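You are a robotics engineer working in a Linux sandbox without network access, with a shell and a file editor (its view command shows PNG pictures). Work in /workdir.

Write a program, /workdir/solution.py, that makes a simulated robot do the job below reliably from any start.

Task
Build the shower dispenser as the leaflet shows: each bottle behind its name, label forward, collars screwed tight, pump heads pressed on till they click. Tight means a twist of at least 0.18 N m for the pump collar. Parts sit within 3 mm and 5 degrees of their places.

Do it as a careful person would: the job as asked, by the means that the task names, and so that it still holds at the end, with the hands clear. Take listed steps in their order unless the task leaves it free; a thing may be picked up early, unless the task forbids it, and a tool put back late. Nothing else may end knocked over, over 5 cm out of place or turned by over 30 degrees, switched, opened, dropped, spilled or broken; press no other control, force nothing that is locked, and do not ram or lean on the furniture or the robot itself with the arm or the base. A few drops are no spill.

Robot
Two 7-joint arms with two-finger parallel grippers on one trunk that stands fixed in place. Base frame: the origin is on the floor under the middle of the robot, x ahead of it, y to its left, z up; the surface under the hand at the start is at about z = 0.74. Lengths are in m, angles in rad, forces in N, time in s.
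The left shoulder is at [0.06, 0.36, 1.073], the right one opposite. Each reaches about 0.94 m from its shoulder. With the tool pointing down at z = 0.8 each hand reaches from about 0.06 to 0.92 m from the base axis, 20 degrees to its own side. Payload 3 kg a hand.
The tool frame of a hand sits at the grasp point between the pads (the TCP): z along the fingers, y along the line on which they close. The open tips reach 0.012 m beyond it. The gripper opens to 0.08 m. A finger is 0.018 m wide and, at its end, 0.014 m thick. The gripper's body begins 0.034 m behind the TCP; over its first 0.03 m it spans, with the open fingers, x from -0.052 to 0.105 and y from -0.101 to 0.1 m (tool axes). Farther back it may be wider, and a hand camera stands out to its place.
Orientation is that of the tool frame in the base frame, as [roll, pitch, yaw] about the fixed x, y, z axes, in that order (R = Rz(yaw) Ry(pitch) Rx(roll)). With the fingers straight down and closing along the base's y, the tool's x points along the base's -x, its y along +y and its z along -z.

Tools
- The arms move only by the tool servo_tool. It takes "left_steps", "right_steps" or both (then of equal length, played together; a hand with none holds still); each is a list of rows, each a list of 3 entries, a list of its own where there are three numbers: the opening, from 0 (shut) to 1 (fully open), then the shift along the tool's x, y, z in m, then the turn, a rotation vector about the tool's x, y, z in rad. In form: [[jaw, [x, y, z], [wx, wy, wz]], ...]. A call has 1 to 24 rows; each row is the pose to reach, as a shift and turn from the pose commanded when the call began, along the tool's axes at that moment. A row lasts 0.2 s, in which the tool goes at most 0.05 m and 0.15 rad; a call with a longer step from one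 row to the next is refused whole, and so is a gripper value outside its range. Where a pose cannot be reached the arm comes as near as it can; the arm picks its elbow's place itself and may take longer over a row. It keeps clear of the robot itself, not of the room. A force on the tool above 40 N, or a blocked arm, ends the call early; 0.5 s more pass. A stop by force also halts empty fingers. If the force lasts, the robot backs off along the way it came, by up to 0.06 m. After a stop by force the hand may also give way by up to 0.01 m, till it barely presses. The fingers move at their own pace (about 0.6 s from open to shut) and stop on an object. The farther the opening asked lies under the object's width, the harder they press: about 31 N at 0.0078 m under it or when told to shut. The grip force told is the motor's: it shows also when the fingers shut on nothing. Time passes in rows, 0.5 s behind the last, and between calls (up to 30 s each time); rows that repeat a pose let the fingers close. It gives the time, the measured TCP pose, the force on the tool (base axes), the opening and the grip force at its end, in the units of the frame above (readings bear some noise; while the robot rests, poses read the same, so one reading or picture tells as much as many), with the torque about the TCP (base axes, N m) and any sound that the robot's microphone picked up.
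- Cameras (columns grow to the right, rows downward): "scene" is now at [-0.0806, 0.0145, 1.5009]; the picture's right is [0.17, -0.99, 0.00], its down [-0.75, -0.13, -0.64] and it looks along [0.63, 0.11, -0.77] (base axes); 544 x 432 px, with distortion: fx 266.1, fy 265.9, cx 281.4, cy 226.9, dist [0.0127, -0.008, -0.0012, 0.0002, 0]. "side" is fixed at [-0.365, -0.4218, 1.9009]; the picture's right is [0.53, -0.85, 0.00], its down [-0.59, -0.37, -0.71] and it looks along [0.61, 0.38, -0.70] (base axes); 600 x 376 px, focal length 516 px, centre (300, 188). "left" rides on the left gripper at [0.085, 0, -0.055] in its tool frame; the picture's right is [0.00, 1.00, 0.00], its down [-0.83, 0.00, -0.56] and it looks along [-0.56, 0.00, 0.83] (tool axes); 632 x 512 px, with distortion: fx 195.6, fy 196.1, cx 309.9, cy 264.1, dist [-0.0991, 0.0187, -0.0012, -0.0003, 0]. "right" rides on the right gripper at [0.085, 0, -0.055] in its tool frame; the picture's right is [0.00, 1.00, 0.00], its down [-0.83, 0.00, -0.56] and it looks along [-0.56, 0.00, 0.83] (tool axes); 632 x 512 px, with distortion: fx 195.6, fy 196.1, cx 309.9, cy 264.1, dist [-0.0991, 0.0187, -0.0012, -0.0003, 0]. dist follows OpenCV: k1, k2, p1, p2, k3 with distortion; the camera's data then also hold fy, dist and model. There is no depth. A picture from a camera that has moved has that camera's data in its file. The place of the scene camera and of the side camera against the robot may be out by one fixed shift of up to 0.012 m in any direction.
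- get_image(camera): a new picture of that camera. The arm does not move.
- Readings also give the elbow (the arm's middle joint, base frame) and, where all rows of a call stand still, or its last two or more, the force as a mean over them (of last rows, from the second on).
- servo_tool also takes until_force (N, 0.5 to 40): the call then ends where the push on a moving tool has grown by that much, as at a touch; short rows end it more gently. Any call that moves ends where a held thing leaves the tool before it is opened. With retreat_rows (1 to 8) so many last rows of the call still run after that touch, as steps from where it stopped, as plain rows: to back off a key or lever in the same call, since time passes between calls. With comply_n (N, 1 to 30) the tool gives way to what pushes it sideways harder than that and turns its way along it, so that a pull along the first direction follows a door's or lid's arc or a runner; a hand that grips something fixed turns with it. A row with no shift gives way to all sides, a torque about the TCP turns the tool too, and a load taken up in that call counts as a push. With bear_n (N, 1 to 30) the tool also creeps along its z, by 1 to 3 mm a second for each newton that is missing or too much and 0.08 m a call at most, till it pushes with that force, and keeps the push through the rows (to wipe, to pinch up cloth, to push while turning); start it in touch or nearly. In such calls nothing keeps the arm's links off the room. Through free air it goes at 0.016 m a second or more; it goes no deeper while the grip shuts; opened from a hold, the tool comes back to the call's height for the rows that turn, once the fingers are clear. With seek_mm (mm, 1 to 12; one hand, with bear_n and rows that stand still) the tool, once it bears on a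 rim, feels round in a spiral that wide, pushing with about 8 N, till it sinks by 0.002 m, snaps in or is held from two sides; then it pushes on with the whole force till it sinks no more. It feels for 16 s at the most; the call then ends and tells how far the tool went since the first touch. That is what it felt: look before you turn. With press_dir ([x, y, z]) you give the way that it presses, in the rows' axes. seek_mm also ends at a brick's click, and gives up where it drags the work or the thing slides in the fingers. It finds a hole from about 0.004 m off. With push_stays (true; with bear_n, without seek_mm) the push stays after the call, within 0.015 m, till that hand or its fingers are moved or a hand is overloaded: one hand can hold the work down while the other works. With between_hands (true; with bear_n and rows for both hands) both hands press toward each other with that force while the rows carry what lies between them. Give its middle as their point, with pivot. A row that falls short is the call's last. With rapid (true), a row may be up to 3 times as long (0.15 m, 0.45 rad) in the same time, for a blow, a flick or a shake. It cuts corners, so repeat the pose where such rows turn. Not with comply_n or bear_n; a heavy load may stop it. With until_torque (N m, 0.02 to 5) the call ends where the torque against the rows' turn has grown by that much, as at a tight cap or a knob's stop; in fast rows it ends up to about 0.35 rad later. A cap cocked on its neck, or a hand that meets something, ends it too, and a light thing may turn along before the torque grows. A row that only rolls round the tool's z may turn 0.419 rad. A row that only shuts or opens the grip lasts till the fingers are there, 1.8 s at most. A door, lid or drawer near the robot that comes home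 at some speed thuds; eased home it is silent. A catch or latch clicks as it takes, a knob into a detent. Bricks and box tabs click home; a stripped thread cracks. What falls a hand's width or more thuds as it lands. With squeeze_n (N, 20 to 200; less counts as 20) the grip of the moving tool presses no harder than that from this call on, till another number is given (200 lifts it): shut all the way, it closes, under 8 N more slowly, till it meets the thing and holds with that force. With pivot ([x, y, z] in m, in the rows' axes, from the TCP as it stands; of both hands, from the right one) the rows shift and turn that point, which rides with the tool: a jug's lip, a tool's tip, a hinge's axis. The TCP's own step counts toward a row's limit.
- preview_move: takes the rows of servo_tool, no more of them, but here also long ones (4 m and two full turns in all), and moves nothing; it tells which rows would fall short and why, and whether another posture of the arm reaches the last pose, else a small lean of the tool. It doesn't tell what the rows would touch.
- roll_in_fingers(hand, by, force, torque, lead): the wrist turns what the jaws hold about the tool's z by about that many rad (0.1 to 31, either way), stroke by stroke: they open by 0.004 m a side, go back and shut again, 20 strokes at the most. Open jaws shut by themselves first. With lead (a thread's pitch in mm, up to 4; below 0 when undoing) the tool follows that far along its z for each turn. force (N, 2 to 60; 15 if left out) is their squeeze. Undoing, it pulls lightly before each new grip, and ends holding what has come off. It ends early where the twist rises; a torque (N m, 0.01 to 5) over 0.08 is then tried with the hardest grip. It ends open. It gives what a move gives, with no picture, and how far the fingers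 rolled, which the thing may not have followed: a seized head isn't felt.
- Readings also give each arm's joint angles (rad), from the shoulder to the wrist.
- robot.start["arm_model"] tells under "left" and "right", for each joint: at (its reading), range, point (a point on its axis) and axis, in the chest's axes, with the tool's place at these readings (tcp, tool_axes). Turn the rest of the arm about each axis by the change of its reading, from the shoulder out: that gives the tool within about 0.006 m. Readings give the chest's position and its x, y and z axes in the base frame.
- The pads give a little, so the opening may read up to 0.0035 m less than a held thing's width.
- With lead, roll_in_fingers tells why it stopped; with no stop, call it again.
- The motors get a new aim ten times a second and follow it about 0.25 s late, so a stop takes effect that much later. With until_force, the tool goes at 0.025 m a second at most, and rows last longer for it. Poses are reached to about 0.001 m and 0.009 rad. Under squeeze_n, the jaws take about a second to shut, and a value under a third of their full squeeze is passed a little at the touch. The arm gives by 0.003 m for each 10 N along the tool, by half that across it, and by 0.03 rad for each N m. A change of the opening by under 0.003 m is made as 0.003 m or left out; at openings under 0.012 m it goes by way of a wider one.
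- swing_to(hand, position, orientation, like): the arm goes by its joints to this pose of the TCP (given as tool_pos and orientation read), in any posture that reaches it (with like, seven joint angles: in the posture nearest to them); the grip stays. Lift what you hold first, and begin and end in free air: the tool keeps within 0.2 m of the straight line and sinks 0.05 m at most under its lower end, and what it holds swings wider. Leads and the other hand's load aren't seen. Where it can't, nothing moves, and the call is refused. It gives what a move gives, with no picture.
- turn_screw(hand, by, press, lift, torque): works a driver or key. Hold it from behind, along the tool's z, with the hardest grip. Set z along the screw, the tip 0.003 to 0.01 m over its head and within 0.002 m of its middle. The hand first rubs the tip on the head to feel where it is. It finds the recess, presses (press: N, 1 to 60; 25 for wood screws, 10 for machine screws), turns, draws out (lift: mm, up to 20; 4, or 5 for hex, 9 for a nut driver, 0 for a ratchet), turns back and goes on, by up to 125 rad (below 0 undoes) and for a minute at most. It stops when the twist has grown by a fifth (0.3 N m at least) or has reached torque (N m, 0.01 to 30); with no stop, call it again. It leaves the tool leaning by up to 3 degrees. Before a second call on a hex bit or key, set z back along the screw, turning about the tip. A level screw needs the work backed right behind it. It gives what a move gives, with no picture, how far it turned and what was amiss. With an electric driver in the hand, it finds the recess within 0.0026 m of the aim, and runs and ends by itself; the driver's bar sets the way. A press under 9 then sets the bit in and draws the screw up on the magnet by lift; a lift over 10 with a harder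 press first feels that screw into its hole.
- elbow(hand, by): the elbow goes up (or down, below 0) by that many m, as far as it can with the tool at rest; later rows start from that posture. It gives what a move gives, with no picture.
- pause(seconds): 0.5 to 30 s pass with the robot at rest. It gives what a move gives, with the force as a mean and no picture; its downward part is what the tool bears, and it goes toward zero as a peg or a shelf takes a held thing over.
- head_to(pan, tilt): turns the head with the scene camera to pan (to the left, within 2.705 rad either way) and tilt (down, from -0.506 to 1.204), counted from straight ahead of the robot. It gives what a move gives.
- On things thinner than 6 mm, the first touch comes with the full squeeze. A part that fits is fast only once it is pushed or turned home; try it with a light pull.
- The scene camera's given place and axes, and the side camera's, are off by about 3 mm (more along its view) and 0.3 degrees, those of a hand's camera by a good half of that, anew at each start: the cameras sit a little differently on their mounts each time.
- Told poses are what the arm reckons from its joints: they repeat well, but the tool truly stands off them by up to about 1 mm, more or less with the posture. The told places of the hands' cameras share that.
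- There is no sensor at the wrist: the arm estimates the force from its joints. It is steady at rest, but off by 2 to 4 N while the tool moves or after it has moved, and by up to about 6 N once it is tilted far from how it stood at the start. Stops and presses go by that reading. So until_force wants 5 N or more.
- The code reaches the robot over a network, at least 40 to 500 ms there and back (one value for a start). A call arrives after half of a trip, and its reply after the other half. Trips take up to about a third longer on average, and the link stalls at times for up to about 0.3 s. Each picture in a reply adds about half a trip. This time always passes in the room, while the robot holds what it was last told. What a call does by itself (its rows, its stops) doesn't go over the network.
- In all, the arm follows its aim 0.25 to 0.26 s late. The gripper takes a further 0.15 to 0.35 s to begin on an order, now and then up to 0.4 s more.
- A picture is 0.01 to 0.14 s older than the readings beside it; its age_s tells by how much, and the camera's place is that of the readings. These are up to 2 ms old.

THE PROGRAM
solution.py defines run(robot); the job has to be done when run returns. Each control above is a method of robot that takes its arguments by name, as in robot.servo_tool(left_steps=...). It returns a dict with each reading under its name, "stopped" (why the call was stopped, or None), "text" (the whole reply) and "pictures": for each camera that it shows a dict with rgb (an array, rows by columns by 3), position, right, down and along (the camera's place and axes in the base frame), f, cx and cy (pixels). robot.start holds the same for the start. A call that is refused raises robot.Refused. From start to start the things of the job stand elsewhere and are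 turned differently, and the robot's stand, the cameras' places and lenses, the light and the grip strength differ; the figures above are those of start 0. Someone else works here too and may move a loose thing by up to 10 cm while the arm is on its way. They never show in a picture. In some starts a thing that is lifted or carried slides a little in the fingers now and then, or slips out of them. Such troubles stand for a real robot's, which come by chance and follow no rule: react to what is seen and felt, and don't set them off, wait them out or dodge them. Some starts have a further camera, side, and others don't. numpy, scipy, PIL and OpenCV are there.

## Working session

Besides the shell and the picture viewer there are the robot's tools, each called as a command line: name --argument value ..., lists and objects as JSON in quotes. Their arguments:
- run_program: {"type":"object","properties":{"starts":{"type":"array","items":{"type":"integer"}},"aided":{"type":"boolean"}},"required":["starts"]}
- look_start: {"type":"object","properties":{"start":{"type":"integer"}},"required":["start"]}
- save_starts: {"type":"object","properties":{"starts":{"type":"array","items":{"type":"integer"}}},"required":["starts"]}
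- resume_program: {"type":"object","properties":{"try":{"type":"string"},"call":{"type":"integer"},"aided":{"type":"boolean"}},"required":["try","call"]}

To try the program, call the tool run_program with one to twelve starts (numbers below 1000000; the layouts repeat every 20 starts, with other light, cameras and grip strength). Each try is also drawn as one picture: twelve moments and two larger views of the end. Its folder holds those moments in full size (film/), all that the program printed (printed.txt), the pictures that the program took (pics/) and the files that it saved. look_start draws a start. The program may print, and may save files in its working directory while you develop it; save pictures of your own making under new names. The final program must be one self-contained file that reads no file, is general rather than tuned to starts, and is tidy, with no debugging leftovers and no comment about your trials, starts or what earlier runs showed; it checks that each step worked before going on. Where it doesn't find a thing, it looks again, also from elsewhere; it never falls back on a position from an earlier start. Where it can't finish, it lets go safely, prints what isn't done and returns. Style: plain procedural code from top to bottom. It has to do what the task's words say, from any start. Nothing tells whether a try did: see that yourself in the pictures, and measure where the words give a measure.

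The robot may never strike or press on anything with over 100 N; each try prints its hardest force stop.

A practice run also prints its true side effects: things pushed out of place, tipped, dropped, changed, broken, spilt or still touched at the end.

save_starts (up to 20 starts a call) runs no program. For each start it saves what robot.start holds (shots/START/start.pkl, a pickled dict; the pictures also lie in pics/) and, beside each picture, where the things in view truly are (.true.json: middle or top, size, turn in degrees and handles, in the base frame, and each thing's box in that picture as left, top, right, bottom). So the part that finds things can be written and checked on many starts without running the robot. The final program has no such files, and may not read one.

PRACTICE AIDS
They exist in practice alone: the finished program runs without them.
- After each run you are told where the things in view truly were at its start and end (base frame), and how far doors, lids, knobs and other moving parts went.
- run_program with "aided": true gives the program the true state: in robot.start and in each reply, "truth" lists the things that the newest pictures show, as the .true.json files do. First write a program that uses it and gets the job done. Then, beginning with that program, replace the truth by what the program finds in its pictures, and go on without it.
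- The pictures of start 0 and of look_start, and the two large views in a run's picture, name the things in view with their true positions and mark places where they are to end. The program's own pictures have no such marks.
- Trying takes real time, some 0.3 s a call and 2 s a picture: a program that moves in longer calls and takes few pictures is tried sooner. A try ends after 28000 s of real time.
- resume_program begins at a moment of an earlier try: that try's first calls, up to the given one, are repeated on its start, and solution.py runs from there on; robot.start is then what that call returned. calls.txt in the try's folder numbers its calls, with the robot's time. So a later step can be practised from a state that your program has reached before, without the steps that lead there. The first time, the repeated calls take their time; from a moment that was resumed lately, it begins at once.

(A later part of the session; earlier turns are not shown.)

```bash
cd /workdir; cat src/f_move.py; cat src/e_plan.py
```

```text
# ---------------------------------------------------------------- moving and looking

def reading(hand, name):
    return world.reply[f'{hand}_{name}']


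def tool_pose(hand):
    """The measured tool pose, with the correction from the hand's last picture."""
    T = shift(*reading(hand, 'tool_pos'))
    T[:3, :3] = Rotation.from_euler('xyz', reading(hand, 'orientation')).as_matrix()
    return world.correction[hand] @ T


def servo(hand, poses, opening=None, **options):
    """One call of rows; tells whether it ended at a touch that was asked for."""
    if opening is not None:
        world.opening[hand] = min(opening, 0.08)
    steps = [untwist(inv(world.aim[hand]) @ T) for T in poses]
    rows = [[float(world.opening[hand] / 0.08), d[:3].tolist(), d[3:].tolist()] for d in steps]
    world.reply = world.robot.servo_tool(**{f'{hand}_steps': rows}, **options)
    world.fast |= any(sound in str(world.reply.get('heard')) for sound in ('snap', 'click'))
    stopped = world.reply['stopped']
    short = any('out of reach' in name for name in world.reply)
    world.aim[hand] = tool_pose(hand) if stopped or short else poses[-1]
    if stopped and 'asked' not in stopped:
        raise Trouble(stopped)
    miss = untwist(inv(world.aim[hand]) @ poses[-1])
    if not stopped and (norm(miss[:3]) > 0.008 or norm(miss[3:]) > 0.06):
        raise Trouble('the arm does not reach')
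    return bool(stopped)


def move(hand, T, opening=None, step=0.045, **options):
    """Goes straight to T in rows of at most step; tells whether a touch ended it."""
    while True:
        start = split(hand, world.aim[hand])
        d = split(hand, T) - start
        turn = 0.4 if np.abs(d[[0, 1, 2, 4, 5]]).max() < 1e-6 else min(0.14, 4.5 * step + 0.01)
        n = int(max(norm(d[:3]) / step, (abs(d[3]) + norm(d[4:])) / turn)) + 1
        touched = servo(hand, [join(start + d * (i + 1) / n) for i in range(min(n, 24))], opening, **options)
        if touched or n <= 24:
            return touched


def rise(hand, by, step=0.045):
    move(hand, shift(z=by) @ world.aim[hand], step=step)


def set_jaws(hand, opening, **options):
    servo(hand, [world.aim[hand]], opening, **options)


def wait(seconds):
    world.reply = world.robot.pause(seconds=seconds)


def keep_elbow_up(hand):
    """Brings back an elbow that has swung to the side, where it could meet the walls."""
    heading = bearing(hand, wrist_of(world.aim[hand]))
    if abs(apply(spin(z=-heading), reading(hand, 'elbow') - shoulder(hand))[1]) > 0.06:
        world.reply = world.robot.elbow(hand=hand, by=0.2)


def travel(hand, T, opening=None):
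    """Goes up, over everything on the board, and down to T; more slowly with a part in hand.
    A hand that leans far is set upright while it turns, or the elbow would swing out."""
    points = hand_points(0.08)
    if world.held:
        points = np.vstack([points, apply(world.in_hand, SHAPES[world.held.kind]['edges'][:, :3])])
    route = [split(hand, world.aim[hand]), split(hand, T)]
    if max(norm(stop[4:]) for stop in route) > 27 * DEG and norm((route[1] - route[0])[3:]) > 10 * DEG:
        route[1:1] = [np.r_[stop[:4], 0, 0] for stop in route]
    hang = max(-(points @ join(stop)[2, :3]).min() for stop in route)
    height = max(ceiling(world.held) + hang, T[2, 3])
    lift, cruise = (0.016, 0.03) if world.held else (0.045, 0.045)
    if world.aim[hand][2, 3] < height - 0.002:
        move(hand, within_reach(hand, shift(z=height - world.aim[hand][2, 3]) @ world.aim[hand]), step=lift)
    for start, end in zip(route, route[1:]):
        for waypoint in np.linspace(start, end, 2 + int(norm((end - start)[4:]) / (20 * DEG)))[1:]:
            waypoint[2] = height
            move(hand, within_reach(hand, join(waypoint)), opening, cruise)
            keep_elbow_up(hand)
    if norm((world.aim[hand] - T)[:3, 3]) > 0.0005:
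        move(hand, within_reach(hand, T), step=cruise)


def park(hand):
    travel(hand, hand_pose(parking_spot(SIDE[hand]), yaw_of(world.kit)))


def use(hand):
    """Only one hand is over the work at a time."""
    if world.busy not in (None, hand):
        park(world.busy)
    world.busy = hand


def snapshot(hand):
    """A picture from the hand at rest, placed by the arm's readings."""
    wait(0.7)
    picture = world.robot.get_image(camera=hand)['pictures'][hand]
    world.aim[hand] = tool_pose(hand)
    world.mount.setdefault(hand, inv(world.aim[hand]) @ camera_pose(picture))
    return make_view(picture, hand, world.aim[hand], reading(hand, 'opening'))


def look(hand):
    """A picture placed by the kit in it, which also corrects the hand's own place."""
    world.correction[hand] = world.bias[hand]
    view = snapshot(hand)
    if world.held:
        world.held.pose = view['tool'] @ world.in_hand
    world.correction[hand] = align(view) @ world.bias[hand]
    world.aim[hand] = view['tool']
    if world.held:
        world.held.pose = view['tool'] @ world.in_hand
    return view


def look_at_caddy(hand):
    """A picture from over the caddy, and how the caddy has shifted since it was last seen."""
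    for _ in range(2):
        view = look(hand)
        change = follow_caddy(view)
        if change is not None:
            return view, change
        rise(hand, 0.04, 0.016)
    raise Trouble('the caddy is not to be seen')


def views_from(hand, places, take=look):
    """Pictures from over each (point, yaw)."""
    use(hand)
    views = []
    for point, yaw in places:
        travel(hand, viewpoint(hand, point, yaw), 0.08)
        views.append(take(hand))
    return views


# ---------------------------------------------------------------- reach, room and grasps

NO_WAY = SimpleNamespace(cost=np.inf)
# Grips that cost more than this are a last resort.
FAIR = 8.9
# The turns, in degrees from that at its goal, with which a part may be set down on its way.
RELAY_TURNS = range(-160, 161, 40)
# How far a hand may stand to the side of a small part, so that one finger draws it in.
ASIDES = (0, -0.01, 0.01, -0.018, 0.018)


def shoulder(hand):
    return np.array([0.06, 0.36 * SIDE[hand], 1.073])


def bearing(hand, point):
    x, y, _ = point - shoulder(hand)
    return np.arctan2(y, x)


def easy_yaw(hand, point):
    """The hand's turn that leaves the last joint in the middle of its range."""
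    return bearing(hand, point) - SIDE[hand] * 45 * DEG


def hand_pose(point, yaw, tilt=0.0):
    """Fingers down; at yaw 0 they close along y, with the camera on the robot's side."""
    return shift(*point) @ spin(z=yaw) @ spin(y=tilt) @ DOWN


def split(hand, T):
    """Position, yaw and lean of a tool pose, such that blending them keeps the wrist in its range."""
    axis = np.cross([0, 0, -1], T[:3, 2])
    lean = axis * np.arctan2(norm(axis), -T[2, 2]) / max(norm(axis), 1e-12)
    easy = easy_yaw(hand, T[:3, 3])
    yaw = easy + wrap(yaw_of(spin(*-lean) @ T @ DOWN) - easy)
    return np.r_[T[:3, 3], yaw, apply(spin(z=-yaw), lean)[:2]]


def join(v):
    return shift(*v[:3]) @ spin(z=v[3]) @ spin(v[4], v[5]) @ DOWN


def wrist_of(T):
    return T[:3, 3] - 0.207 * T[:3, 2]


def stretch(hand, T):
    """The distance from the shoulder to the wrist's middle joint that a tool pose asks for."""
    d = wrist_of(T) - shoulder(hand)
    along = d @ T[:3, 2]
    return np.hypot(np.sqrt(d @ d - along * along) - 0.088, along)


def within_reach(hand, T):
    """The pose, drawn level toward the shoulder if it lies beyond the arm's reach."""
    while stretch(hand, T) > 0.709:
        T = shift(*apply(spin(z=bearing(hand, T[:3, 3])), np.array([-0.003, 0, 0]))) @ T
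    return T


def parking_spot(side):
    return apply(world.kit, np.array([-0.15, 0.28 * side, 0.3]))


def arm_cost(hand, T, lift):
    """How awkward a tool pose, and the same pose lifted, is for the arm with its elbow up."""
    reach = max(stretch(hand, T), stretch(hand, shift(z=lift) @ T))
    heading = bearing(hand, wrist_of(T))
    out, _, up = apply(spin(z=-heading), wrist_of(T) - shoulder(hand))
    forward, sideways, down = apply(spin(z=-heading), T[:3, 2])
    # A hand in line with the forearm can lean sideways only if the elbow swings far out.
    bend = (np.arctan2(out - 0.088, -up) - np.arctan2(forward, -down)
            - np.interp(stretch(hand, T), (0.3, 0.5, 0.7), (1.16, 0.92, 0.45)))
    roll = SIDE[hand] * (split(hand, T)[3] - heading)
    wound = abs(roll + 45 * DEG) + 0.7 * abs(sideways)
    # The elbow also swings outward as the wrist winds up; the arm has to stay over the work place.
    ahead = np.interp(out, (0.5, 0.8), (0.12, 0.29))
    elbow = 0.36 + ahead * SIDE[hand] * np.sin(heading) + max(0, 0.02 - 0.033 * roll) * np.cos(heading)
    room, parked = SIDE[hand] * world.kit[1, 3] + 0.415, parking_spot(-SIDE[hand])
    if (reach > 0.707 or wound > 138 * DEG or bend < -0.2 or abs(sideways) > 0.1 + max(0, bend)
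            or elbow > max(0.35, room + 0.03) or SIDE[hand] * wrist_of(T)[1] > room + 0.05
            or norm((wrist_of(T) - parked)[:2]) < 0.19 or norm((T[:3, 3] - parked)[:2]) < 0.22):
        return np.inf
    return (150 * max(0, reach - 0.69) + 4 * max(0, wound - 110 * DEG) + 50 * max(0, elbow - room)
            + 0.2 * abs(roll + 0.4) + abs(sideways))


def obstacles(thing):
    """All else as upright prisms: frame, half lengths, corner radius and top."""
    prisms = []
    for is_round, T, half in blockers_for(thing) + placed([LEAFLET], world.kit):
        longest = T[:3, np.argmax(half * norm(T[:2, :3], axis=0))]
        frame = shift(*T[:3, 3]) @ spin(z=np.arctan2(longest[1], longest[0]))
        a, b, c = np.abs(frame[:3, :3].T @ T[:3, :3]) @ half
        radius = min(a, b) if is_round and abs(T[2, 2]) > 0.9 else 0
        prisms.append((frame, a - radius, b - radius, radius, T[2, 3] + c))
    return prisms


def clearance(P, prisms, least=0.03):
    """The least gap, up to the given one, between points and prisms; a gap in height counts threefold."""
    low, centre = P[:, 2].min(), P[:, :2].mean(0)
    for frame, a, b, radius, top in prisms:
        if top > low - least / 3 and np.hypot(*(frame[:2, 3] - centre)) < 0.2 + a + b:
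            near = P[P[:, 2] < top + least / 3]
            x, y = np.abs((near[:, :2] - frame[:2, 3]) @ frame[:2, :2]).T
            aside = np.hypot(np.maximum(x - a, 0), np.maximum(y - b, 0)) - radius
            least = min(least, np.maximum(aside, 3 * (near[:, 2] - top)).min())
    return least


def points_down(T):
    """Whether a tool pose leans no more than the hand can near the board, and hardly to the side."""
    return T[2, 2] < -np.cos(56 * DEG) and abs(T[2, 1]) < np.sin(14 * DEG)


def pose_cost(hand, T, points, prisms, lift=0.0):
    """How awkward a tool pose is: endless where the arm can't take it or the hand has no room."""
    cost = arm_cost(hand, T, lift) if points_down(T) else np.inf
    if np.isinf(cost):
        return cost
    P = apply(T, points)
    gap, heights = clearance(P, prisms), P[:, 2] - ground(P, 0.003)
    if gap < 0.002 or heights.min() < 0.0008 or heights[:len(PALM)].min() < 0.004:
        return np.inf
    return cost + 400 * max(0, 0.012 - gap)


def ceiling(thing):
    """A height at which a foot or finger passes over everything else."""
    return max(prism[-1] for prism in obstacles(thing)[:-1]) + 0.015


@lru_cache(maxsize=None)
def hold_pose(spot, yaw, tilt):
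    """The tool pose in a part's frame with the finger tips at a grip's spot; angles in degrees."""
    height = 0.007 * abs(np.cos(tilt * DEG)) + 0.009 * abs(np.sin(tilt * DEG))
    return spin(z=yaw * DEG) @ hand_pose(np.add(spot, (0, 0, height)), 0, tilt * DEG) @ shift(z=-0.005)


def has_fallen(thing):
    return bool(lean_of(thing.pose) > 30 * DEG)


def must_stand_up(thing):
    """Whether a part has to be set on its foot before it can go to its seat."""
    return thing.kind in FALLEN_GRIPS and has_fallen(thing)


def fouls_itself(kind, hold):
    """Whether the palm would meet the very part that the fingers hold."""
    P = apply(hold, PALM)
    return any((np.abs(apply(inv(middle), P)) < half + 0.002).all(1).any()
               for _, middle, half in SHAPES[kind]['solids'])


def staleness(thing, take):
    """A way that has been tried twice counts as harder."""
    return 3 * (sum(np.abs(take - earlier.take).max() < 0.2 for earlier in thing.tried) // 2)


def blindness(thing, hand, T):
    """So does one on which other things hide the part from the hand's camera."""
    eye = (shift(z=0.02) @ T @ world.mount[hand])[:3, 3]
    return 20 * hidden(core_points(thing.kind, thing.pose)[::6], eye, blockers_for(thing), 0).mean()


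def hands_for(thing):
    """The hands that can get to a part without crossing over to the other's side."""
    return [hand for hand in HANDS if (inv(world.kit) @ thing.pose)[1, 3] * SIDE[hand] > -0.1]


def plan_grasp(thing, goal, alike, limit=np.inf):
    """The easiest way to take a part and set it down at goal, or at goal turned by one of alike.
    Where room is short the hand leans or stands aside."""
    prisms, top = obstacles(thing), ceiling(thing)
    grips = GRIPS[thing.kind] + (FALLEN_GRIPS[thing.kind] if must_stand_up(thing) else [])
    hands, asides = hands_for(thing), ASIDES if thing.kind in SMALL else (0,)
    leans = np.array([lean_of(thing.pose), lean_of(goal)]) / DEG
    drawbacks = [min(i, 1) + 8 * (norm(g.spot[:2]) > 0.004) for i, g in enumerate(grips)]
    tilts = [tilt for tilt in range(-180, 180, 5) if np.abs(leans - abs(tilt)).max() < 57]
    options = sorted((norm(leans - abs(tilt)) / 14 + 200 * abs(aside) + drawbacks[i], hand, i, tilt, aside)
                     for hand, i, tilt, aside in product(hands, range(len(grips)), tilts, asides)
                     if i or abs(tilt) <= 90)
    best = NO_WAY
    for base, hand, i, tilt, aside in options:
        if base > min(best.cost - 0.5, limit):
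            break
        spot, width, ways = grips[i].spot, grips[i].width, grips[i].ways
        if i and fouls_itself(thing.kind, hold_pose(spot, ways[0], tilt)):
            continue
        opening = width + (0.01 + 2 * abs(aside) if aside else grips[i].spare)
        wide = hand_points(opening, opening / 2, 0) if aside else hand_points(opening)
        narrow, puts = hand_points(width + 0.01), {}
        for way in ways:
            if not any(points_down(goal @ hold_pose(spot, (way + turn) % 360, tilt)) for turn in alike):
                continue
            take = hold_pose(spot, way, tilt) @ shift(y=aside)
            cost = base + pose_cost(hand, thing.pose @ take, wide, prisms, top - thing.pose[2, 3])
            cost += staleness(thing, take)
            if cost < best.cost and thing.kind in SMALL:
                cost += blindness(thing, hand, thing.pose @ take)
            for turn in alike if cost < best.cost else ():
                yaw = (way + turn) % 360
                if yaw not in puts:
                    puts[yaw] = pose_cost(hand, goal @ hold_pose(spot, yaw, tilt), narrow, prisms, top - goal[2, 3])
                total = cost + puts[yaw] + 0.3 * abs(wrap(yaw_of(thing.pose) - yaw_of(goal) - turn * DEG))
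                if total < best.cost:
                    end = goal @ hold_pose(spot, yaw, tilt) @ inv(hold_pose(spot, way, tilt))
                    best = SimpleNamespace(cost=total, hand=hand, take=take, width=width, opening=opening,
                                           across=spot[1], goal=end)
    return best


def free_places(thing, rests, yaws):
    """Where on the board a part has room in one of the given rests, the places nearest to it first."""
    prisms, edges = obstacles(thing), SHAPES[thing.kind]['edges'][::3, :3]
    spots = apply(world.kit, grid(np.arange(-0.15, 0.1, 0.045), span(0.3, 0.05), [0]))
    for spot, yaw, rest in product(sorted(spots, key=lambda p: norm(p - thing.pose[:3, 3])), yaws, rests):
        place = shift(*spot) @ spin(z=yaw) @ rest
        P = apply(place, edges)
        if clearance(P, prisms) > 0.02 and ground(P, -0.02 * (thing.kind in SMALL)).min() == world.kit[2, 3]:
            yield place


def onward_cost(thing, place, goal):
    """The cost of a part's next move from place: to goal or, for one that has fallen over, onto its foot."""
    start, thing.pose = thing.pose, place
    if must_stand_up(thing):
        foot = next(free_places(thing, [np.eye(4)], [yaw_of(goal)]), None)
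        grasp = NO_WAY if foot is None else plan_grasp(thing, foot, RELAY_TURNS, FAIR)
    else:
        grasp = plan_grasp(thing, goal, KINDS[thing.kind].alike)
    thing.pose = start
    return grasp.cost


def plan_via(thing, places, goal, limit=np.inf):
    """The easiest among the first few ways to set a part down at one of places,
    from where it can go on toward goal, if that is given."""
    ways = []
    for place in places:
        later = 0 if goal is None else onward_cost(thing, place, goal)
        grasp = NO_WAY if np.isinf(later) else plan_grasp(thing, place, KINDS[thing.kind].alike, limit)
        if grasp is not NO_WAY:
            grasp.cost += later
            ways.append(grasp)
        if len(ways) == 25:
            break
    return min(ways, key=lambda way: way.cost, default=NO_WAY)


def roll_of(pose):
    """The degrees by which a part on its side is turned about its own axis."""
    return np.arctan2(pose[2, 1], -pose[2, 0]) / DEG


def leaning_places(thing, hand, lean):
    """The best few free places for a hand to lean by so many degrees, each facing the way that it leans."""
    prisms, points = obstacles(thing), hand_points(0.05)
    poses = [hand_pose((x, 0, 0.02), np.pi * (lean < 0), tilt * DEG)
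             for x, tilt in ((-0.01, lean), (0.01, lean), (0, 0))]
    options = [(sum(pose_cost(hand, place @ T, points, prisms, 0.17) for T in poses), place)
               for place in free_places(thing, [np.eye(4)], np.arange(0, 360, 20) * DEG)]
    return [place for cost, place in sorted(options, key=lambda option: option[0])[:5] if cost < FAIR]


def pinches(thing, stance):
    """The ways to get the fingers round a small part at all, however it rests over its stance on the ground:
    best across where it is narrow, if need be by its edge alone."""
    prisms, ways = obstacles(thing), []
    P = apply(thing.pose, SHAPES[thing.kind]['edges'][:, :3])
    tip = 0.007 if thing.kind == 'collar' and np.ptp(P[:, 2]) > 0.025 else 0.003
    for yaw, ahead in product(range(0, 360, 15), (0, -0.008, 0.008)):
        frame = stance @ spin(z=yaw * DEG)
        x, y, _ = apply(inv(frame), P).T
        y = y[np.abs(x - ahead) < 0.012]
        for hand, tilt, aside in product(hands_for(thing), range(-50, 51, 10), ASIDES):
            opening = np.ptp(y) + 0.012 + 2 * abs(aside)
            T = frame @ hold_pose((ahead, 0, tip), 0, tilt) @ shift(y=y.min() + np.ptp(y) / 2 + aside)
            cost = pose_cost(hand, T, hand_points(opening, opening / 2), prisms, 0.17) if opening <= 0.08 else np.inf
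            if np.isfinite(cost):
                take = inv(thing.pose) @ T
                cost += 300 * (np.ptp(y) + abs(ahead)) + 200 * abs(aside) + abs(tilt) / 14
                cost += staleness(thing, take) + blindness(thing, hand, T)
                ways.append(SimpleNamespace(cost=cost, hand=hand, take=take, width=None, opening=opening, across=0))
    ways.sort(key=lambda way: way.cost)
    return [way for way in ways[:40] if way.cost < ways[0].cost + 3]


def plan_rough_move(thing):
    """The next move of a collar or head that has fallen over or stands in a corner. It is tipped from its top
    onto its side, and from there onto its foot. That takes all the lean that a hand has, so it may first have
    to be carried to where there is room, or at least nearer."""
    lean = 90 * round(lean_of(thing.pose) / (90 * DEG))
    roll = roll_of(thing.pose) if lean == 90 else 0
    pairs = [[leaning_places(thing, hand, way) for way in (50, -30)] for hand in HANDS]
    if lean:
        tipped = shift(z=0.008) @ spin(z=np.pi) @ toppled(thing.kind, roll, SMALL[thing.kind][lean == 90])
        grasp = plan_via(thing, [place @ tipped for pair in pairs for place in sum(pair, [])], None)
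        if grasp is not NO_WAY:
            return grasp
    stance = thing.pose @ inv(toppled(thing.kind, roll, lean))
    stance = shift(*stance[:3, 3]) @ spin(z=yaw_of(stance))
    roomy = [place for pair in pairs if min(map(len, pair)) > 1 for place in pair[0]]
    others = sorted(free_places(thing, [np.eye(4)], np.array(RELAY_TURNS) * DEG),
                    key=lambda place: min((norm((place - best)[:2, 3]) for best in roomy), default=0))
    ways, prisms = pinches(thing, stance), obstacles(thing)
    for place, way in product(roomy + others, ways):
        way.goal = place @ inv(stance) @ thing.pose
        if (all(norm((way.goal - earlier.goal)[:2, 3]) > 0.025 for earlier in thing.tried[-3:])
                and pose_cost(way.hand, way.goal @ way.take, hand_points(way.opening), prisms, 0.17) < FAIR):
            return way
    return NO_WAY


def plan_fishing(collar, pump):
    """The grasp with which a pump's dip tube is stood in a collar, and the shift that then draws the collar
    along the board to where it can be taken."""
    start = np.r_[collar.pose[:2, 3], world.kit[2, 3]]
    grasp, prisms = plan_grasp(pump, shift(*start) @ shift(z=0.004), ANY), obstacles(collar)
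    for place in [] if grasp is NO_WAY else free_places(collar, [np.eye(4)], [0]):
        steps = np.linspace(np.zeros(3), place[:3, 3] - start, 12)
        if (clearance(start + steps, prisms) > 0.015 and onward_cost(collar, place, collar.seat) < FAIR
                and all(pose_cost(grasp.hand, shift(*step) @ grasp.goal @ grasp.take, PALM, prisms) < FAIR
                        for step in steps)):
            return grasp, shift(*steps[-1])
    return NO_WAY, None


def plan_relay(thing, goal):
    """A move to a free place from which a part can be taken on to goal; or, for a long one that has fallen
    over, to where it lies better."""
    if (thing.kind in SMALL and has_fallen(thing)) or plan_grasp(thing, thing.pose, [0]) is NO_WAY:
        return NO_WAY
    yaws = yaw_of(goal) + np.array(RELAY_TURNS) * DEG
    if thing.kind in STORES:
        standing = [world.kit @ store for store in STORES[thing.kind] if not overlaps(thing, world.kit @ store)]
    else:
        standing = list(islice(free_places(thing, [np.eye(4)], [0] if thing.kind == 'collar' else yaws), 90))
    lying = []
    if has_fallen(thing) and thing.kind != 'bar':
        rest = toppled(thing.kind, roll_of(thing.pose), 82.5 if thing.kind == 'pump' else 90)
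        lying = [place for place in free_places(thing, [rest], yaws)
                 if all(np.abs(place - earlier.goal).max() > 0.06 for earlier in thing.tried)]
    for route in (standing, goal, FAIR), (lying, goal, FAIR), (standing, goal), (lying, goal), (lying, None):
        grasp = plan_via(thing, *route)
        if grasp is not NO_WAY:
            break
    return grasp


def viewpoint(hand, point, yaw):
    """A tool pose in easy reach from which the camera looks down on a point of the board."""
    inward = shoulder(hand) + [0.4, -0.2 * SIDE[hand], 0] - point
    inward = np.r_[inward[:2] / norm(inward[:2]), 0]
    above = np.r_[point[:2], world.kit[2, 3] + 0.2]
    options = [(hand_pose(above + pull * inward, yaw + turn), 20 * pull + 2 * abs(turn))
               for pull in np.arange(0, 0.35, 0.03) for turn in span(60 * DEG, 20 * DEG)]
    points, prisms = hand_points(0.08), obstacles(None)
    return min(options, key=lambda option: option[1] + pose_cost(hand, option[0], points, prisms))[0]


def plan_strokes(collar):
    """The hand with the widest free arc round a collar, and that arc's ends."""
    point, prisms = np.r_[collar.pose[:2, 3], world.kit[2, 3] + 0.127], obstacles(collar)
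    points, best = hand_points(0.042), (-np.inf,)
    for hand in HANDS:
        bonus = 0.5 * (hand == world.busy) - 100 * max(0, stretch(hand, hand_pose(point, 0)) - 0.69)
        low = None
        for yaw in easy_yaw(hand, point) + span(120 * DEG, 5 * DEG):
            T = hand_pose(point, yaw)
            if np.isinf(pose_cost(hand, T, points, prisms, 0.05)) or clearance(apply(T, points), prisms) < 0.0035:
                low = None
                continue
            low = yaw if low is None else low
            if 30 * DEG < yaw - low < 202 * DEG:
                best = max(best, (yaw - low + bonus, hand, low, yaw))
    if len(best) == 1:
        raise Trouble('there is no room to turn a collar')
    return best[1:]


def plan_press(point):
    """The hand and the pose with which the shut fingers come straight down on a point most easily,
    the camera standing well to one side. At the end of its reach the hand leans toward its shoulder."""
    points, prisms = hand_points(0), obstacles(None)
    options = []
    for hand, yaw, lean in product(HANDS, span(90 * DEG, 10 * DEG), (0, 2, 5, 10)):
        axis = apply(spin(z=bearing(hand, point)), np.array([0, -lean * DEG, 0]))
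        T = shift(*point) @ spin(*axis) @ hand_pose((0, 0, 0), yaw)
        cost = pose_cost(hand, T, points, prisms, 0.04) + 3 * abs(abs(yaw) - 1.2) + 0.7 * (hand != world.busy) + lean
        options.append((cost, hand, T))
    cost, hand, T = min(options, key=lambda option: option[0])
    if np.isinf(cost):
        raise Trouble('a pump head is out of reach')
    return hand, T
```

```bash
cd /workdir; cat src/a_base.py; cat tmp/x_fish.py; cat tmp/resume.py; cat runs/056_start385/printed.txt | head -40
```

```text
"""Builds the shower dispenser as its leaflet shows.

Order of work: three bottles into the caddy, the locking bar over their necks, three pumps,
three collars screwed tight, three pump heads pressed on.

Everything is found by laying models of the parts on the edges in the hand cameras' pictures.
Poses are 4 x 4 matrices in the base frame. The kit frame lies on the board under the middle of
the caddy, with the name plates toward -x. A part's frame lies in the middle of its foot, with
its label or spout toward -x.
"""
from functools import lru_cache
from itertools import islice, product
from types import SimpleNamespace

import cv2
import numpy as np
from numpy.linalg import inv, norm
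from scipy.spatial.transform import Rotation

DEG = np.pi / 180
HANDS = ('left', 'right')
SIDE = {'left': 1, 'right': -1}
DOWN = np.diag([-1.0, 1.0, -1.0, 1.0])

# What the program knows at present: the robot, its last reply, the kit, the parts, the hands.
world = SimpleNamespace()


class Trouble(Exception):
    """A step did not go as it should."""


# ---------------------------------------------------------------- poses and solids

def shift(x=0.0, y=0.0, z=0.0):
    T = np.eye(4)
    T[:3, 3] = x, y, z
    return T


def spin(x=0.0, y=0.0, z=0.0):
    T = np.eye(4)
    T[:3, :3] = cv2.Rodrigues(np.array([x, y, z], float))[0]
    return T


def twist(d):
    return shift(*d[:3]) @ spin(*d[3:])


def untwist(T):
    return np.r_[T[:3, 3], Rotation.from_matrix(T[:3, :3]).as_rotvec()]


def apply(T, P):
    return P @ T[:3, :3].T + T[:3, 3]


def wrap(angle):
    return (angle + np.pi) % (2 * np.pi) - np.pi


def yaw_of(T):
    return np.arctan2(T[1, 0], T[0, 0])


def lean_of(T):
    return np.arccos(np.clip(T[2, 2], -1, 1))


def grid(*axes):
    return np.stack(np.meshgrid(*axes, indexing='ij'), -1).reshape(-1, len(axes))


def span(reach, step):
    return step * np.arange(-round(reach / step), round(reach / step) + 1)


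def box(x, y, z0, z1, at=np.eye(4)):
    """A solid is (is it round, pose of its middle, half sizes)."""
    return False, at @ shift(z=(z0 + z1) / 2), np.array([x, y, z1 - z0]) / 2


def rod(diameter, z0, z1, at=np.eye(4)):
    return True, at @ shift(z=(z0 + z1) / 2), np.array([diameter, diameter, z1 - z0]) / 2


def placed(solids, T):
    return [(is_round, T @ middle, half) for is_round, middle, half in solids]


def line_points(a, b, step):
    """Rows of point and tangent along a line."""
    a, b = np.array(a, float), np.array(b, float)
    n = max(1, round(norm(b - a) / step))
    points = a + np.outer((np.arange(n) + 0.5) / n, b - a)
    return np.hstack([points, np.tile((b - a) / norm(b - a), (n, 1))])


def carried(T, edges):
    return np.hstack([apply(T, edges[:, :3]), edges[:, 3:] @ T[:3, :3].T])


def rims(solid, step):
    """Points and tangents on the sharp edges of a solid; a flat one has a single rim."""
    is_round, T, (a, b, c) = solid
    levels = (c, -c) if c else (0,)
    if is_round:
        t = np.linspace(0, 2 * np.pi, max(10, int(2 * np.pi * a / step)), endpoint=False)
        lines = [np.c_[a * np.cos(t), a * np.sin(t), 0 * t + z, -np.sin(t), np.cos(t), 0 * t] for z in levels]
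    else:
        corners = [(a, b), (-a, b), (-a, -b), (a, -b)]
        lines = [line_points((*corners[i - 1], z), (*corners[i], z), step) for i in range(4) for z in levels]
        lines += [line_points((x, y, -c), (x, y, c), step) for x, y in corners if c]
    return carried(T, np.vstack(lines))


def flanks(solid, eye, step):
    """Points and tangents on the two lines that bound a rod as seen from eye."""
    _, T, (radius, _, c) = solid
    x, y, _ = (eye - T[:3, 3]) @ T[:3, :3]
    aside = np.arccos(min(1, radius / max(np.hypot(x, y), 1e-9)))
    feet = [(radius * np.cos(t), radius * np.sin(t)) for t in np.arctan2(y, x) + np.array([aside, -aside])]
    return carried(T, np.vstack([line_points((*foot, -c), (*foot, c), step) for foot in feet]))


def hidden(P, eye, solids, grow):
    """Which points have one of the solids between them and the eye."""
    out = np.zeros(len(P), bool)
    for is_round, T, half in solids:
        half = half + grow
        p = (P - T[:3, 3]) @ T[:3, :3]
        d = (eye - T[:3, 3]) @ T[:3, :3] - p + 1e-12
        t0, t1 = (-half - p) / d, (half - p) / d
        enter, leave = np.minimum(t0, t1).max(1), np.maximum(t0, t1).min(1)
        if is_round:
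            a, b = (d[:, :2] ** 2).sum(1), (p[:, :2] * d[:, :2]).sum(1)
            root = np.sqrt(np.maximum(b * b - a * ((p[:, :2] ** 2).sum(1) - half[0] ** 2), 0))
            enter, leave = np.maximum(enter, (-b - root) / a), np.minimum(leave, (-b + root) / a)
        out |= np.maximum(enter, 0) < np.minimum(leave, 1)
    return out


def ring(diameter, z, at=np.eye(4)):
    return rod(diameter, z, z, at)


def model(step, sharp=(), blunt=(), marks=()):
    """A shape made of solids with sharp rims, solids without, and flat marks on them."""
    return dict(step=step, solids=[*sharp, *blunt], edges=np.vstack([rims(s, step) for s in (*sharp, *marks)]))

def experiment(robot):
    for t in world.things: t.views = []
    persist(install_any, 'collar', 0, 'pump')
    persist(screw, in_slot('collar', 0))
"""resume.py RUN CALL experiment.py : builds a solution.py that restores the world at that call and runs experiment(robot)"""
import sys,base64,glob
sys.path.insert(0,'/workdir/tmp')
from logs import *
run,n,exp=sys.argv[1],int(sys.argv[2]),sys.argv[3]
L=load(run); P=[e for e in L if 'pic' in e]
e=[e for e in P if e['n']<=n][-1]; nxt=([x for x in P if x['n']>n] or [e])[0]
def plain(x):
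    if isinstance(x,np.ndarray): return ('A',x.tolist())
    if isinstance(x,dict): return {k:plain(v) for k,v in x.items() if k!='tried'}
    if isinstance(x,list): return [plain(v) for v in x]
    if isinstance(x,np.generic): return x.item()
    return x
S=plain({k:e.get(k) for k in('kit','caddy','mount','bias','things','held','in_hand','hand','origin')})
src=''.join(open(f).read() for f in sorted(glob.glob('/workdir/src/[a-z]_*.py')))+open('/workdir/src/dev.py').read()
src+='''
STATE=%r
def unplain(x):
    if isinstance(x,tuple): return np.array(x[1])
    if isinstance(x,dict): return {k:unplain(v) for k,v in x.items()}
    if isinstance(x,list): return [unplain(v) for v in x]
    return x
def _run(robot):
    S=unplain(STATE); DEV.calls=%d
    r=robot.pause(seconds=0.5)
    things=[SimpleNamespace(**{'seat':None,**t,'tried':[]}) for t in S['things']]
    bias=S['bias'] or {h:np.eye(4) for h in HANDS}
    vars(world).update(robot=robot,reply=r,kit=S['kit'],caddy=S['kit'] if S['caddy'] is None else S['caddy'],busy=S['hand'],mount=S['mount'],bias=bias,correction=dict(bias),things=things,in_hand=S['in_hand'],origin=S['origin'],fast=False,relayed=False,width=r[S['hand']+'_opening'],
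        held=next((t for t,h in zip(things,S['held']) if h),None),opening={h:0 if r[h+'_grip_force']>5 else r[h+'_opening'] for h in HANDS})
    world.aim={h:tool_pose(h) for h in HANDS}
    experiment(robot)
'''%(S,n)+open(exp).read()
open('/workdir/solution.py','w').write(src)
CRASH Trouble('a pump is not in its place')
```

```bash
cd /workdir; cat src/b_shapes.py; grep -n "" runs/056_start385/calls.txt | sed -n 1,30p | cut -c1-250
```

```text
# ---------------------------------------------------------------- the kit and the hand

SLOTS = (-0.068, 0.0, 0.068)
POSTS = (-0.105, 0.105)
RACK = box(0.036, 0.1696, 0, 0.0798, shift(0.06, -0.24))
FIXTURES = [RACK] + [box(0.05, 0.007, 0, 0.008, shift(-0.14, y)) for y in (-0.034, 0.034)]
LEAFLET = box(0.4, 1.2, 0, 0.3, shift(0.42))
BOARD = model(0.006, [box(0.319, 0.699, -0.012, 0, shift(-0.03))] + FIXTURES,
              marks=[box(0.3126, 0.6926, 0, 0, shift(-0.03))])
CADDY = model(0.006, [box(0.062, 0.236, 0, 0.0297)] + [rod(0.0078, 0.0297, 0.13, shift(0, y)) for y in POSTS],
              marks=[box(0.0395, 0.0476, 0.0297, 0.0297, shift(0, y)) for y in SLOTS])
SPOUT = shift(z=0.0137) @ spin(y=-90 * DEG)
SHAPES = {
    'bottle': model(0.003, [box(0.0374, 0.0454, 0, 0.0948), rod(0.0259, 0.0948, 0.1162)],
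                    marks=[ring(0.0175, 0.1162)]),
    'bar': model(0.004, [box(0.0397, 0.2355, 0, 0.008)],
                 marks=[ring(0.0289, 0.008, shift(0, y)) for y in SLOTS]
                 + [ring(0.0092, 0.008, shift(0, y)) for y in POSTS]),
    'pump': model(0.002, [rod(0.0117, 0.078, 0.0961)],
                  [rod(0.0047, 0, 0.05), rod(0.0152, 0.055, 0.0765), rod(0.0251, 0.0765, 0.078),
                   rod(0.0068, 0.0961, 0.1031)], [ring(0.0251, 0.078), ring(0.0052, 0.1041)]),
    'collar': model(0.002, [], [rod(0.034, 0.0008, 0.0138)],
                    [ring(0.0332, 0.0003), ring(0.0334, 0.0143), ring(0.0129, 0.0143), ring(0.0262, 0.0003)]),
    'head': model(0.002, [], [rod(0.0203, 0, 0.0168), rod(0.0052, 0.009, 0.0276, SPOUT)],
                  [ring(0.0202, 0), ring(0.0072, 0), ring(0.0179, 0.0181),
                   ring(0.0052, 0.0103, SPOUT), ring(0.0052, 0.0276, SPOUT)]),
}
LABEL = rims(box(0.0474, 0.0381, 0.0189, 0.0189, shift(z=0.057) @ spin(y=-90 * DEG)), 0.003)
LABELLED = dict(SHAPES['bottle'], edges=np.vstack([SHAPES['bottle']['edges'], LABEL]))


def shape_of(thing):
    """A part's model; a bottle's has the label once it is known on which face that is."""
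    return LABELLED if thing.label_weight >= 0.5 else SHAPES[thing.kind]


def grip(tip, width, ways, spare=0.024, ahead=0.0, across=0.0):
    """A way to hold a part: the height of the finger tips over its foot, its width there, the turns of the
    hand about it in degrees, how much wider the jaws open, and how far off its axis they take it."""
    return SimpleNamespace(spot=(ahead, across, tip), width=width, ways=ways, spare=spare)


ANY = range(0, 360, 5)
PAST_SPOUT = [way + turn for way in (0, 180) for turn in (0, -10, 10, -20, 20, -28, 28)]

# The first grip of a kind is the best; the others serve where room is short, the bar's last one by two holes.
GRIPS = {
    'bottle': [grip(0.097, 0.026, ANY)],
    'bar': [grip(tip, 0.04, [90, 270]) for tip in (-0.005, 0.0015)]
           + [grip(0.002, 0.0454, [0, 180], 0.009, across=0.034)],
    'pump': [grip(0.08, 0.012, ANY)],
    'collar': [grip(0.002, 0.034, ANY, 0.016), grip(0.004, 0.034, ANY, 0.016, ahead=-0.006)],
    'head': [grip(0.002, 0.0204, ways, 0.016) for ways in ([0, 180], PAST_SPOUT)]
            + [grip(0.005, 0.0204, PAST_SPOUT, 0.016, ahead=-0.005)],
}
# A bottle that has fallen over may also be taken by its body, if need be by its upper edges alone;
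# a collar or a head by its foot, which leaves the fingers room to tip it.
FALLEN_GRIPS = {
    'bottle': [grip(tip, width, [way + turn for turn in (0, 180, -10, 10, 170, 190)[:6 if ahead else 2]], ahead=ahead)
               for ahead in (0, -0.017, 0.017) for tip in (0.07, 0.04, 0.012)
               for width, way in ((0.0454, 0), (0.0374, 90))],
    'collar': [grip(-0.01, 0.034, ANY, 0.016)],
    'head': [grip(-0.01, 0.0204, ANY, 0.016, ahead) for ahead in (-0.0035, 0.0035)],
}
# The small parts, each with the leans in degrees from which it settles by itself on its side and on its foot.
SMALL = {'collar': (100, 35), 'head': (110, 20)}

# alike: turns after which the part looks the same
# seat: height of its foot in the dispenser, over the board
# above: how far over its seat it is lined up
# slack: how far over its seat it may be let go
KINDS = {
    'bottle': SimpleNamespace(alike=[0], seat=0.007, above=0.03, slack=0.004),
    'bar': SimpleNamespace(alike=[0, 180], seat=0.102, above=0.035, slack=0.005),
    'pump': SimpleNamespace(alike=ANY, seat=0.047, above=0.084, slack=0.005),
    'collar': SimpleNamespace(alike=ANY, seat=0.12, above=0.036, slack=0.008),
    'head': SimpleNamespace(alike=[0], seat=0.143, above=0.015, slack=0.0065),
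}
SCREWED_SEAT = 0.114
PITCH = 0.003

# Where parts are kept in the kit.
STORES = {'bar': [shift(-0.14, 0, 0.008)], 'pump': [shift(0.06, y, 0.004) for y in (-0.18, -0.24, -0.3)]}


def toppled(kind, turn, lean):
    """A part turned about its axis and tipped over by so many degrees, resting on the ground."""
    points = np.vstack([rims(solid, 0.001) for solid in SHAPES[kind]['solids']] + [SHAPES[kind]['edges']])[:, :3]
    T = spin(y=lean * DEG) @ spin(z=turn * DEG)
    x, y, _ = T[:3, 2] * points[:, 2].max() / 2
    return shift(-x, -y, -apply(T, points)[:, 2].min()) @ T


# How parts can rest on the ground, the likeliest first: standing, upside down, lying, leaning on something.
RESTS = {
    'bottle': [[np.eye(4)], [toppled('bottle', turn, 90) for turn in (0, 90)],
               [toppled('bottle', turn, lean) for turn in (0, 90) for lean in (*range(12, 85, 11), 101, 112)],
               [toppled('bottle', turn, 90) for turn in (22, 45, 68, 112, 135, 158)]],
    'bar': [[np.eye(4)], [shift(z=0.008)]],
    'pump': [[toppled('pump', 0, lean) for lean in (82.5, 109)],
             [toppled('pump', 0, lean) for lean in range(10, 75, 9)]],
    'collar': [[np.eye(4)], [toppled('collar', 0, 180)], [toppled('collar', 0, 90)]],
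    'head': [[np.eye(4)], [toppled('head', 0, 180)], [toppled('head', turn, 90) for turn in (-105, -35, 35, 105)],
             [toppled('head', turn, 90) for turn in (-88, -70, -52, -18, 0, 18, 52, 70, 88)]],
}

# A collar can also hang cocked on the shoulder of a pump's stem.
COCKED = {'collar': [spin(z=yaw * DEG) @ shift(z=0.0143) @ spin(y=19 * DEG) @ shift(z=-0.0143)
                     for yaw in range(0, 360, 20)]}

# The outline of one black finger pad as the hand's camera sees it, from the pad's gripping face.
PAD = np.vstack([line_points(a, b, 0.0005) for a, b in (
    ((-0.009, 0.002, -0.0054), (-0.009, 0.0065, -0.0054)),
    ((0.009, 0.002, 0.0092), (0.009, 0.007, 0.0092)),
    ((-0.007, 0.008, -0.006), (0.006, 0.008, -0.006)),
    ((0.0089, 0.0094, -0.004), (0.0089, 0.0093, 0.007)))])


def pad_edges(opening):
    edges = carried(shift(y=opening / 2), PAD)
    return np.vstack([edges, edges * [1, -1, 1, 1, -1, 1]])


def hand_solids(opening):
    """What of the hand can stand in its own camera's way."""
    tips = [box(0.019, 0.015, -0.0065, 0.0095, shift(y=s * (opening / 2 + 0.007))) for s in (1, -1)]
    roots = [box(0.022, 0.024, -0.04, -0.003, shift(y=s * (opening / 2 + 0.019))) for s in (1, -1)]
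    return tips + roots + [box(0.05, 0.22, -0.1, -0.029)]


def shell(x0, x1, y0, y1, z0, z1, step):
    """Points on the sides and the leading face of a block in the tool frame."""
    P = grid(*[np.linspace(a, b, int((b - a) / step) + 2) for a, b in ((x0, x1), (y0, y1), (z0, z1))])
    return P[np.isin(P[:, 0], (x0, x1)) | np.isin(P[:, 1], (y0, y1)) | (P[:, 2] == z1)]


PALM = np.vstack([shell(-0.024, 0.024, -0.104, 0.104, -0.1, -0.034, 0.01),
                  shell(-0.033, 0.033, -0.035, 0.035, -0.115, -0.08, 0.012),
                  shell(-0.045, 0.045, -0.045, 0.045, -0.2, -0.115, 0.02),
                  shell(-0.053, -0.03, -0.017, 0.017, -0.086, -0.044, 0.012),
                  shell(0.06, 0.113, -0.015, 0.015, -0.087, -0.05, 0.01)])
FINGER = np.vstack([grid(np.linspace(-0.009, 0.009, 5), np.linspace(0, 0.014 + 0.26 * (0.012 - z), 4), [z])
                    for z in np.linspace(0.012, -0.034, 10)])


def hand_points(*openings):
    finger = np.vstack([FINGER + [0, opening / 2, 0] for opening in openings])
    return np.vstack([PALM, finger, finger * [1, -1, 1]])
1:1 1.3 s pause
2:2 1.3 s get_image
3:3 2.7 s pause
4:4 2.7 s get_image
5:5 5.3 s servo_tool
6:6 7.8 s servo_tool
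7:7 10.2 s servo_tool
8:8 11.4 s pause
9:9 11.5 s get_image
10:10 13.2 s servo_tool
11:11 14.5 s pause
12:12 14.5 s get_image
13:13 17.6 s servo_tool
14:14 18.9 s pause
15:15 18.9 s get_image
16:16 20.5 s servo_tool
17:17 23.5 s servo_tool
18:18 26.0 s servo_tool
19:19 27.2 s pause
20:20 27.3 s get_image
21:21 29.7 s servo_tool
22:22 31.0 s pause
23:23 31.1 s get_image
24:24 35.0 s servo_tool
25:25 36.3 s pause
26:26 36.3 s get_image
27:27 67.9 s servo_tool
28:28 69.2 s pause
29:29 69.2 s get_image
30:30 71.2 s servo_tool
```

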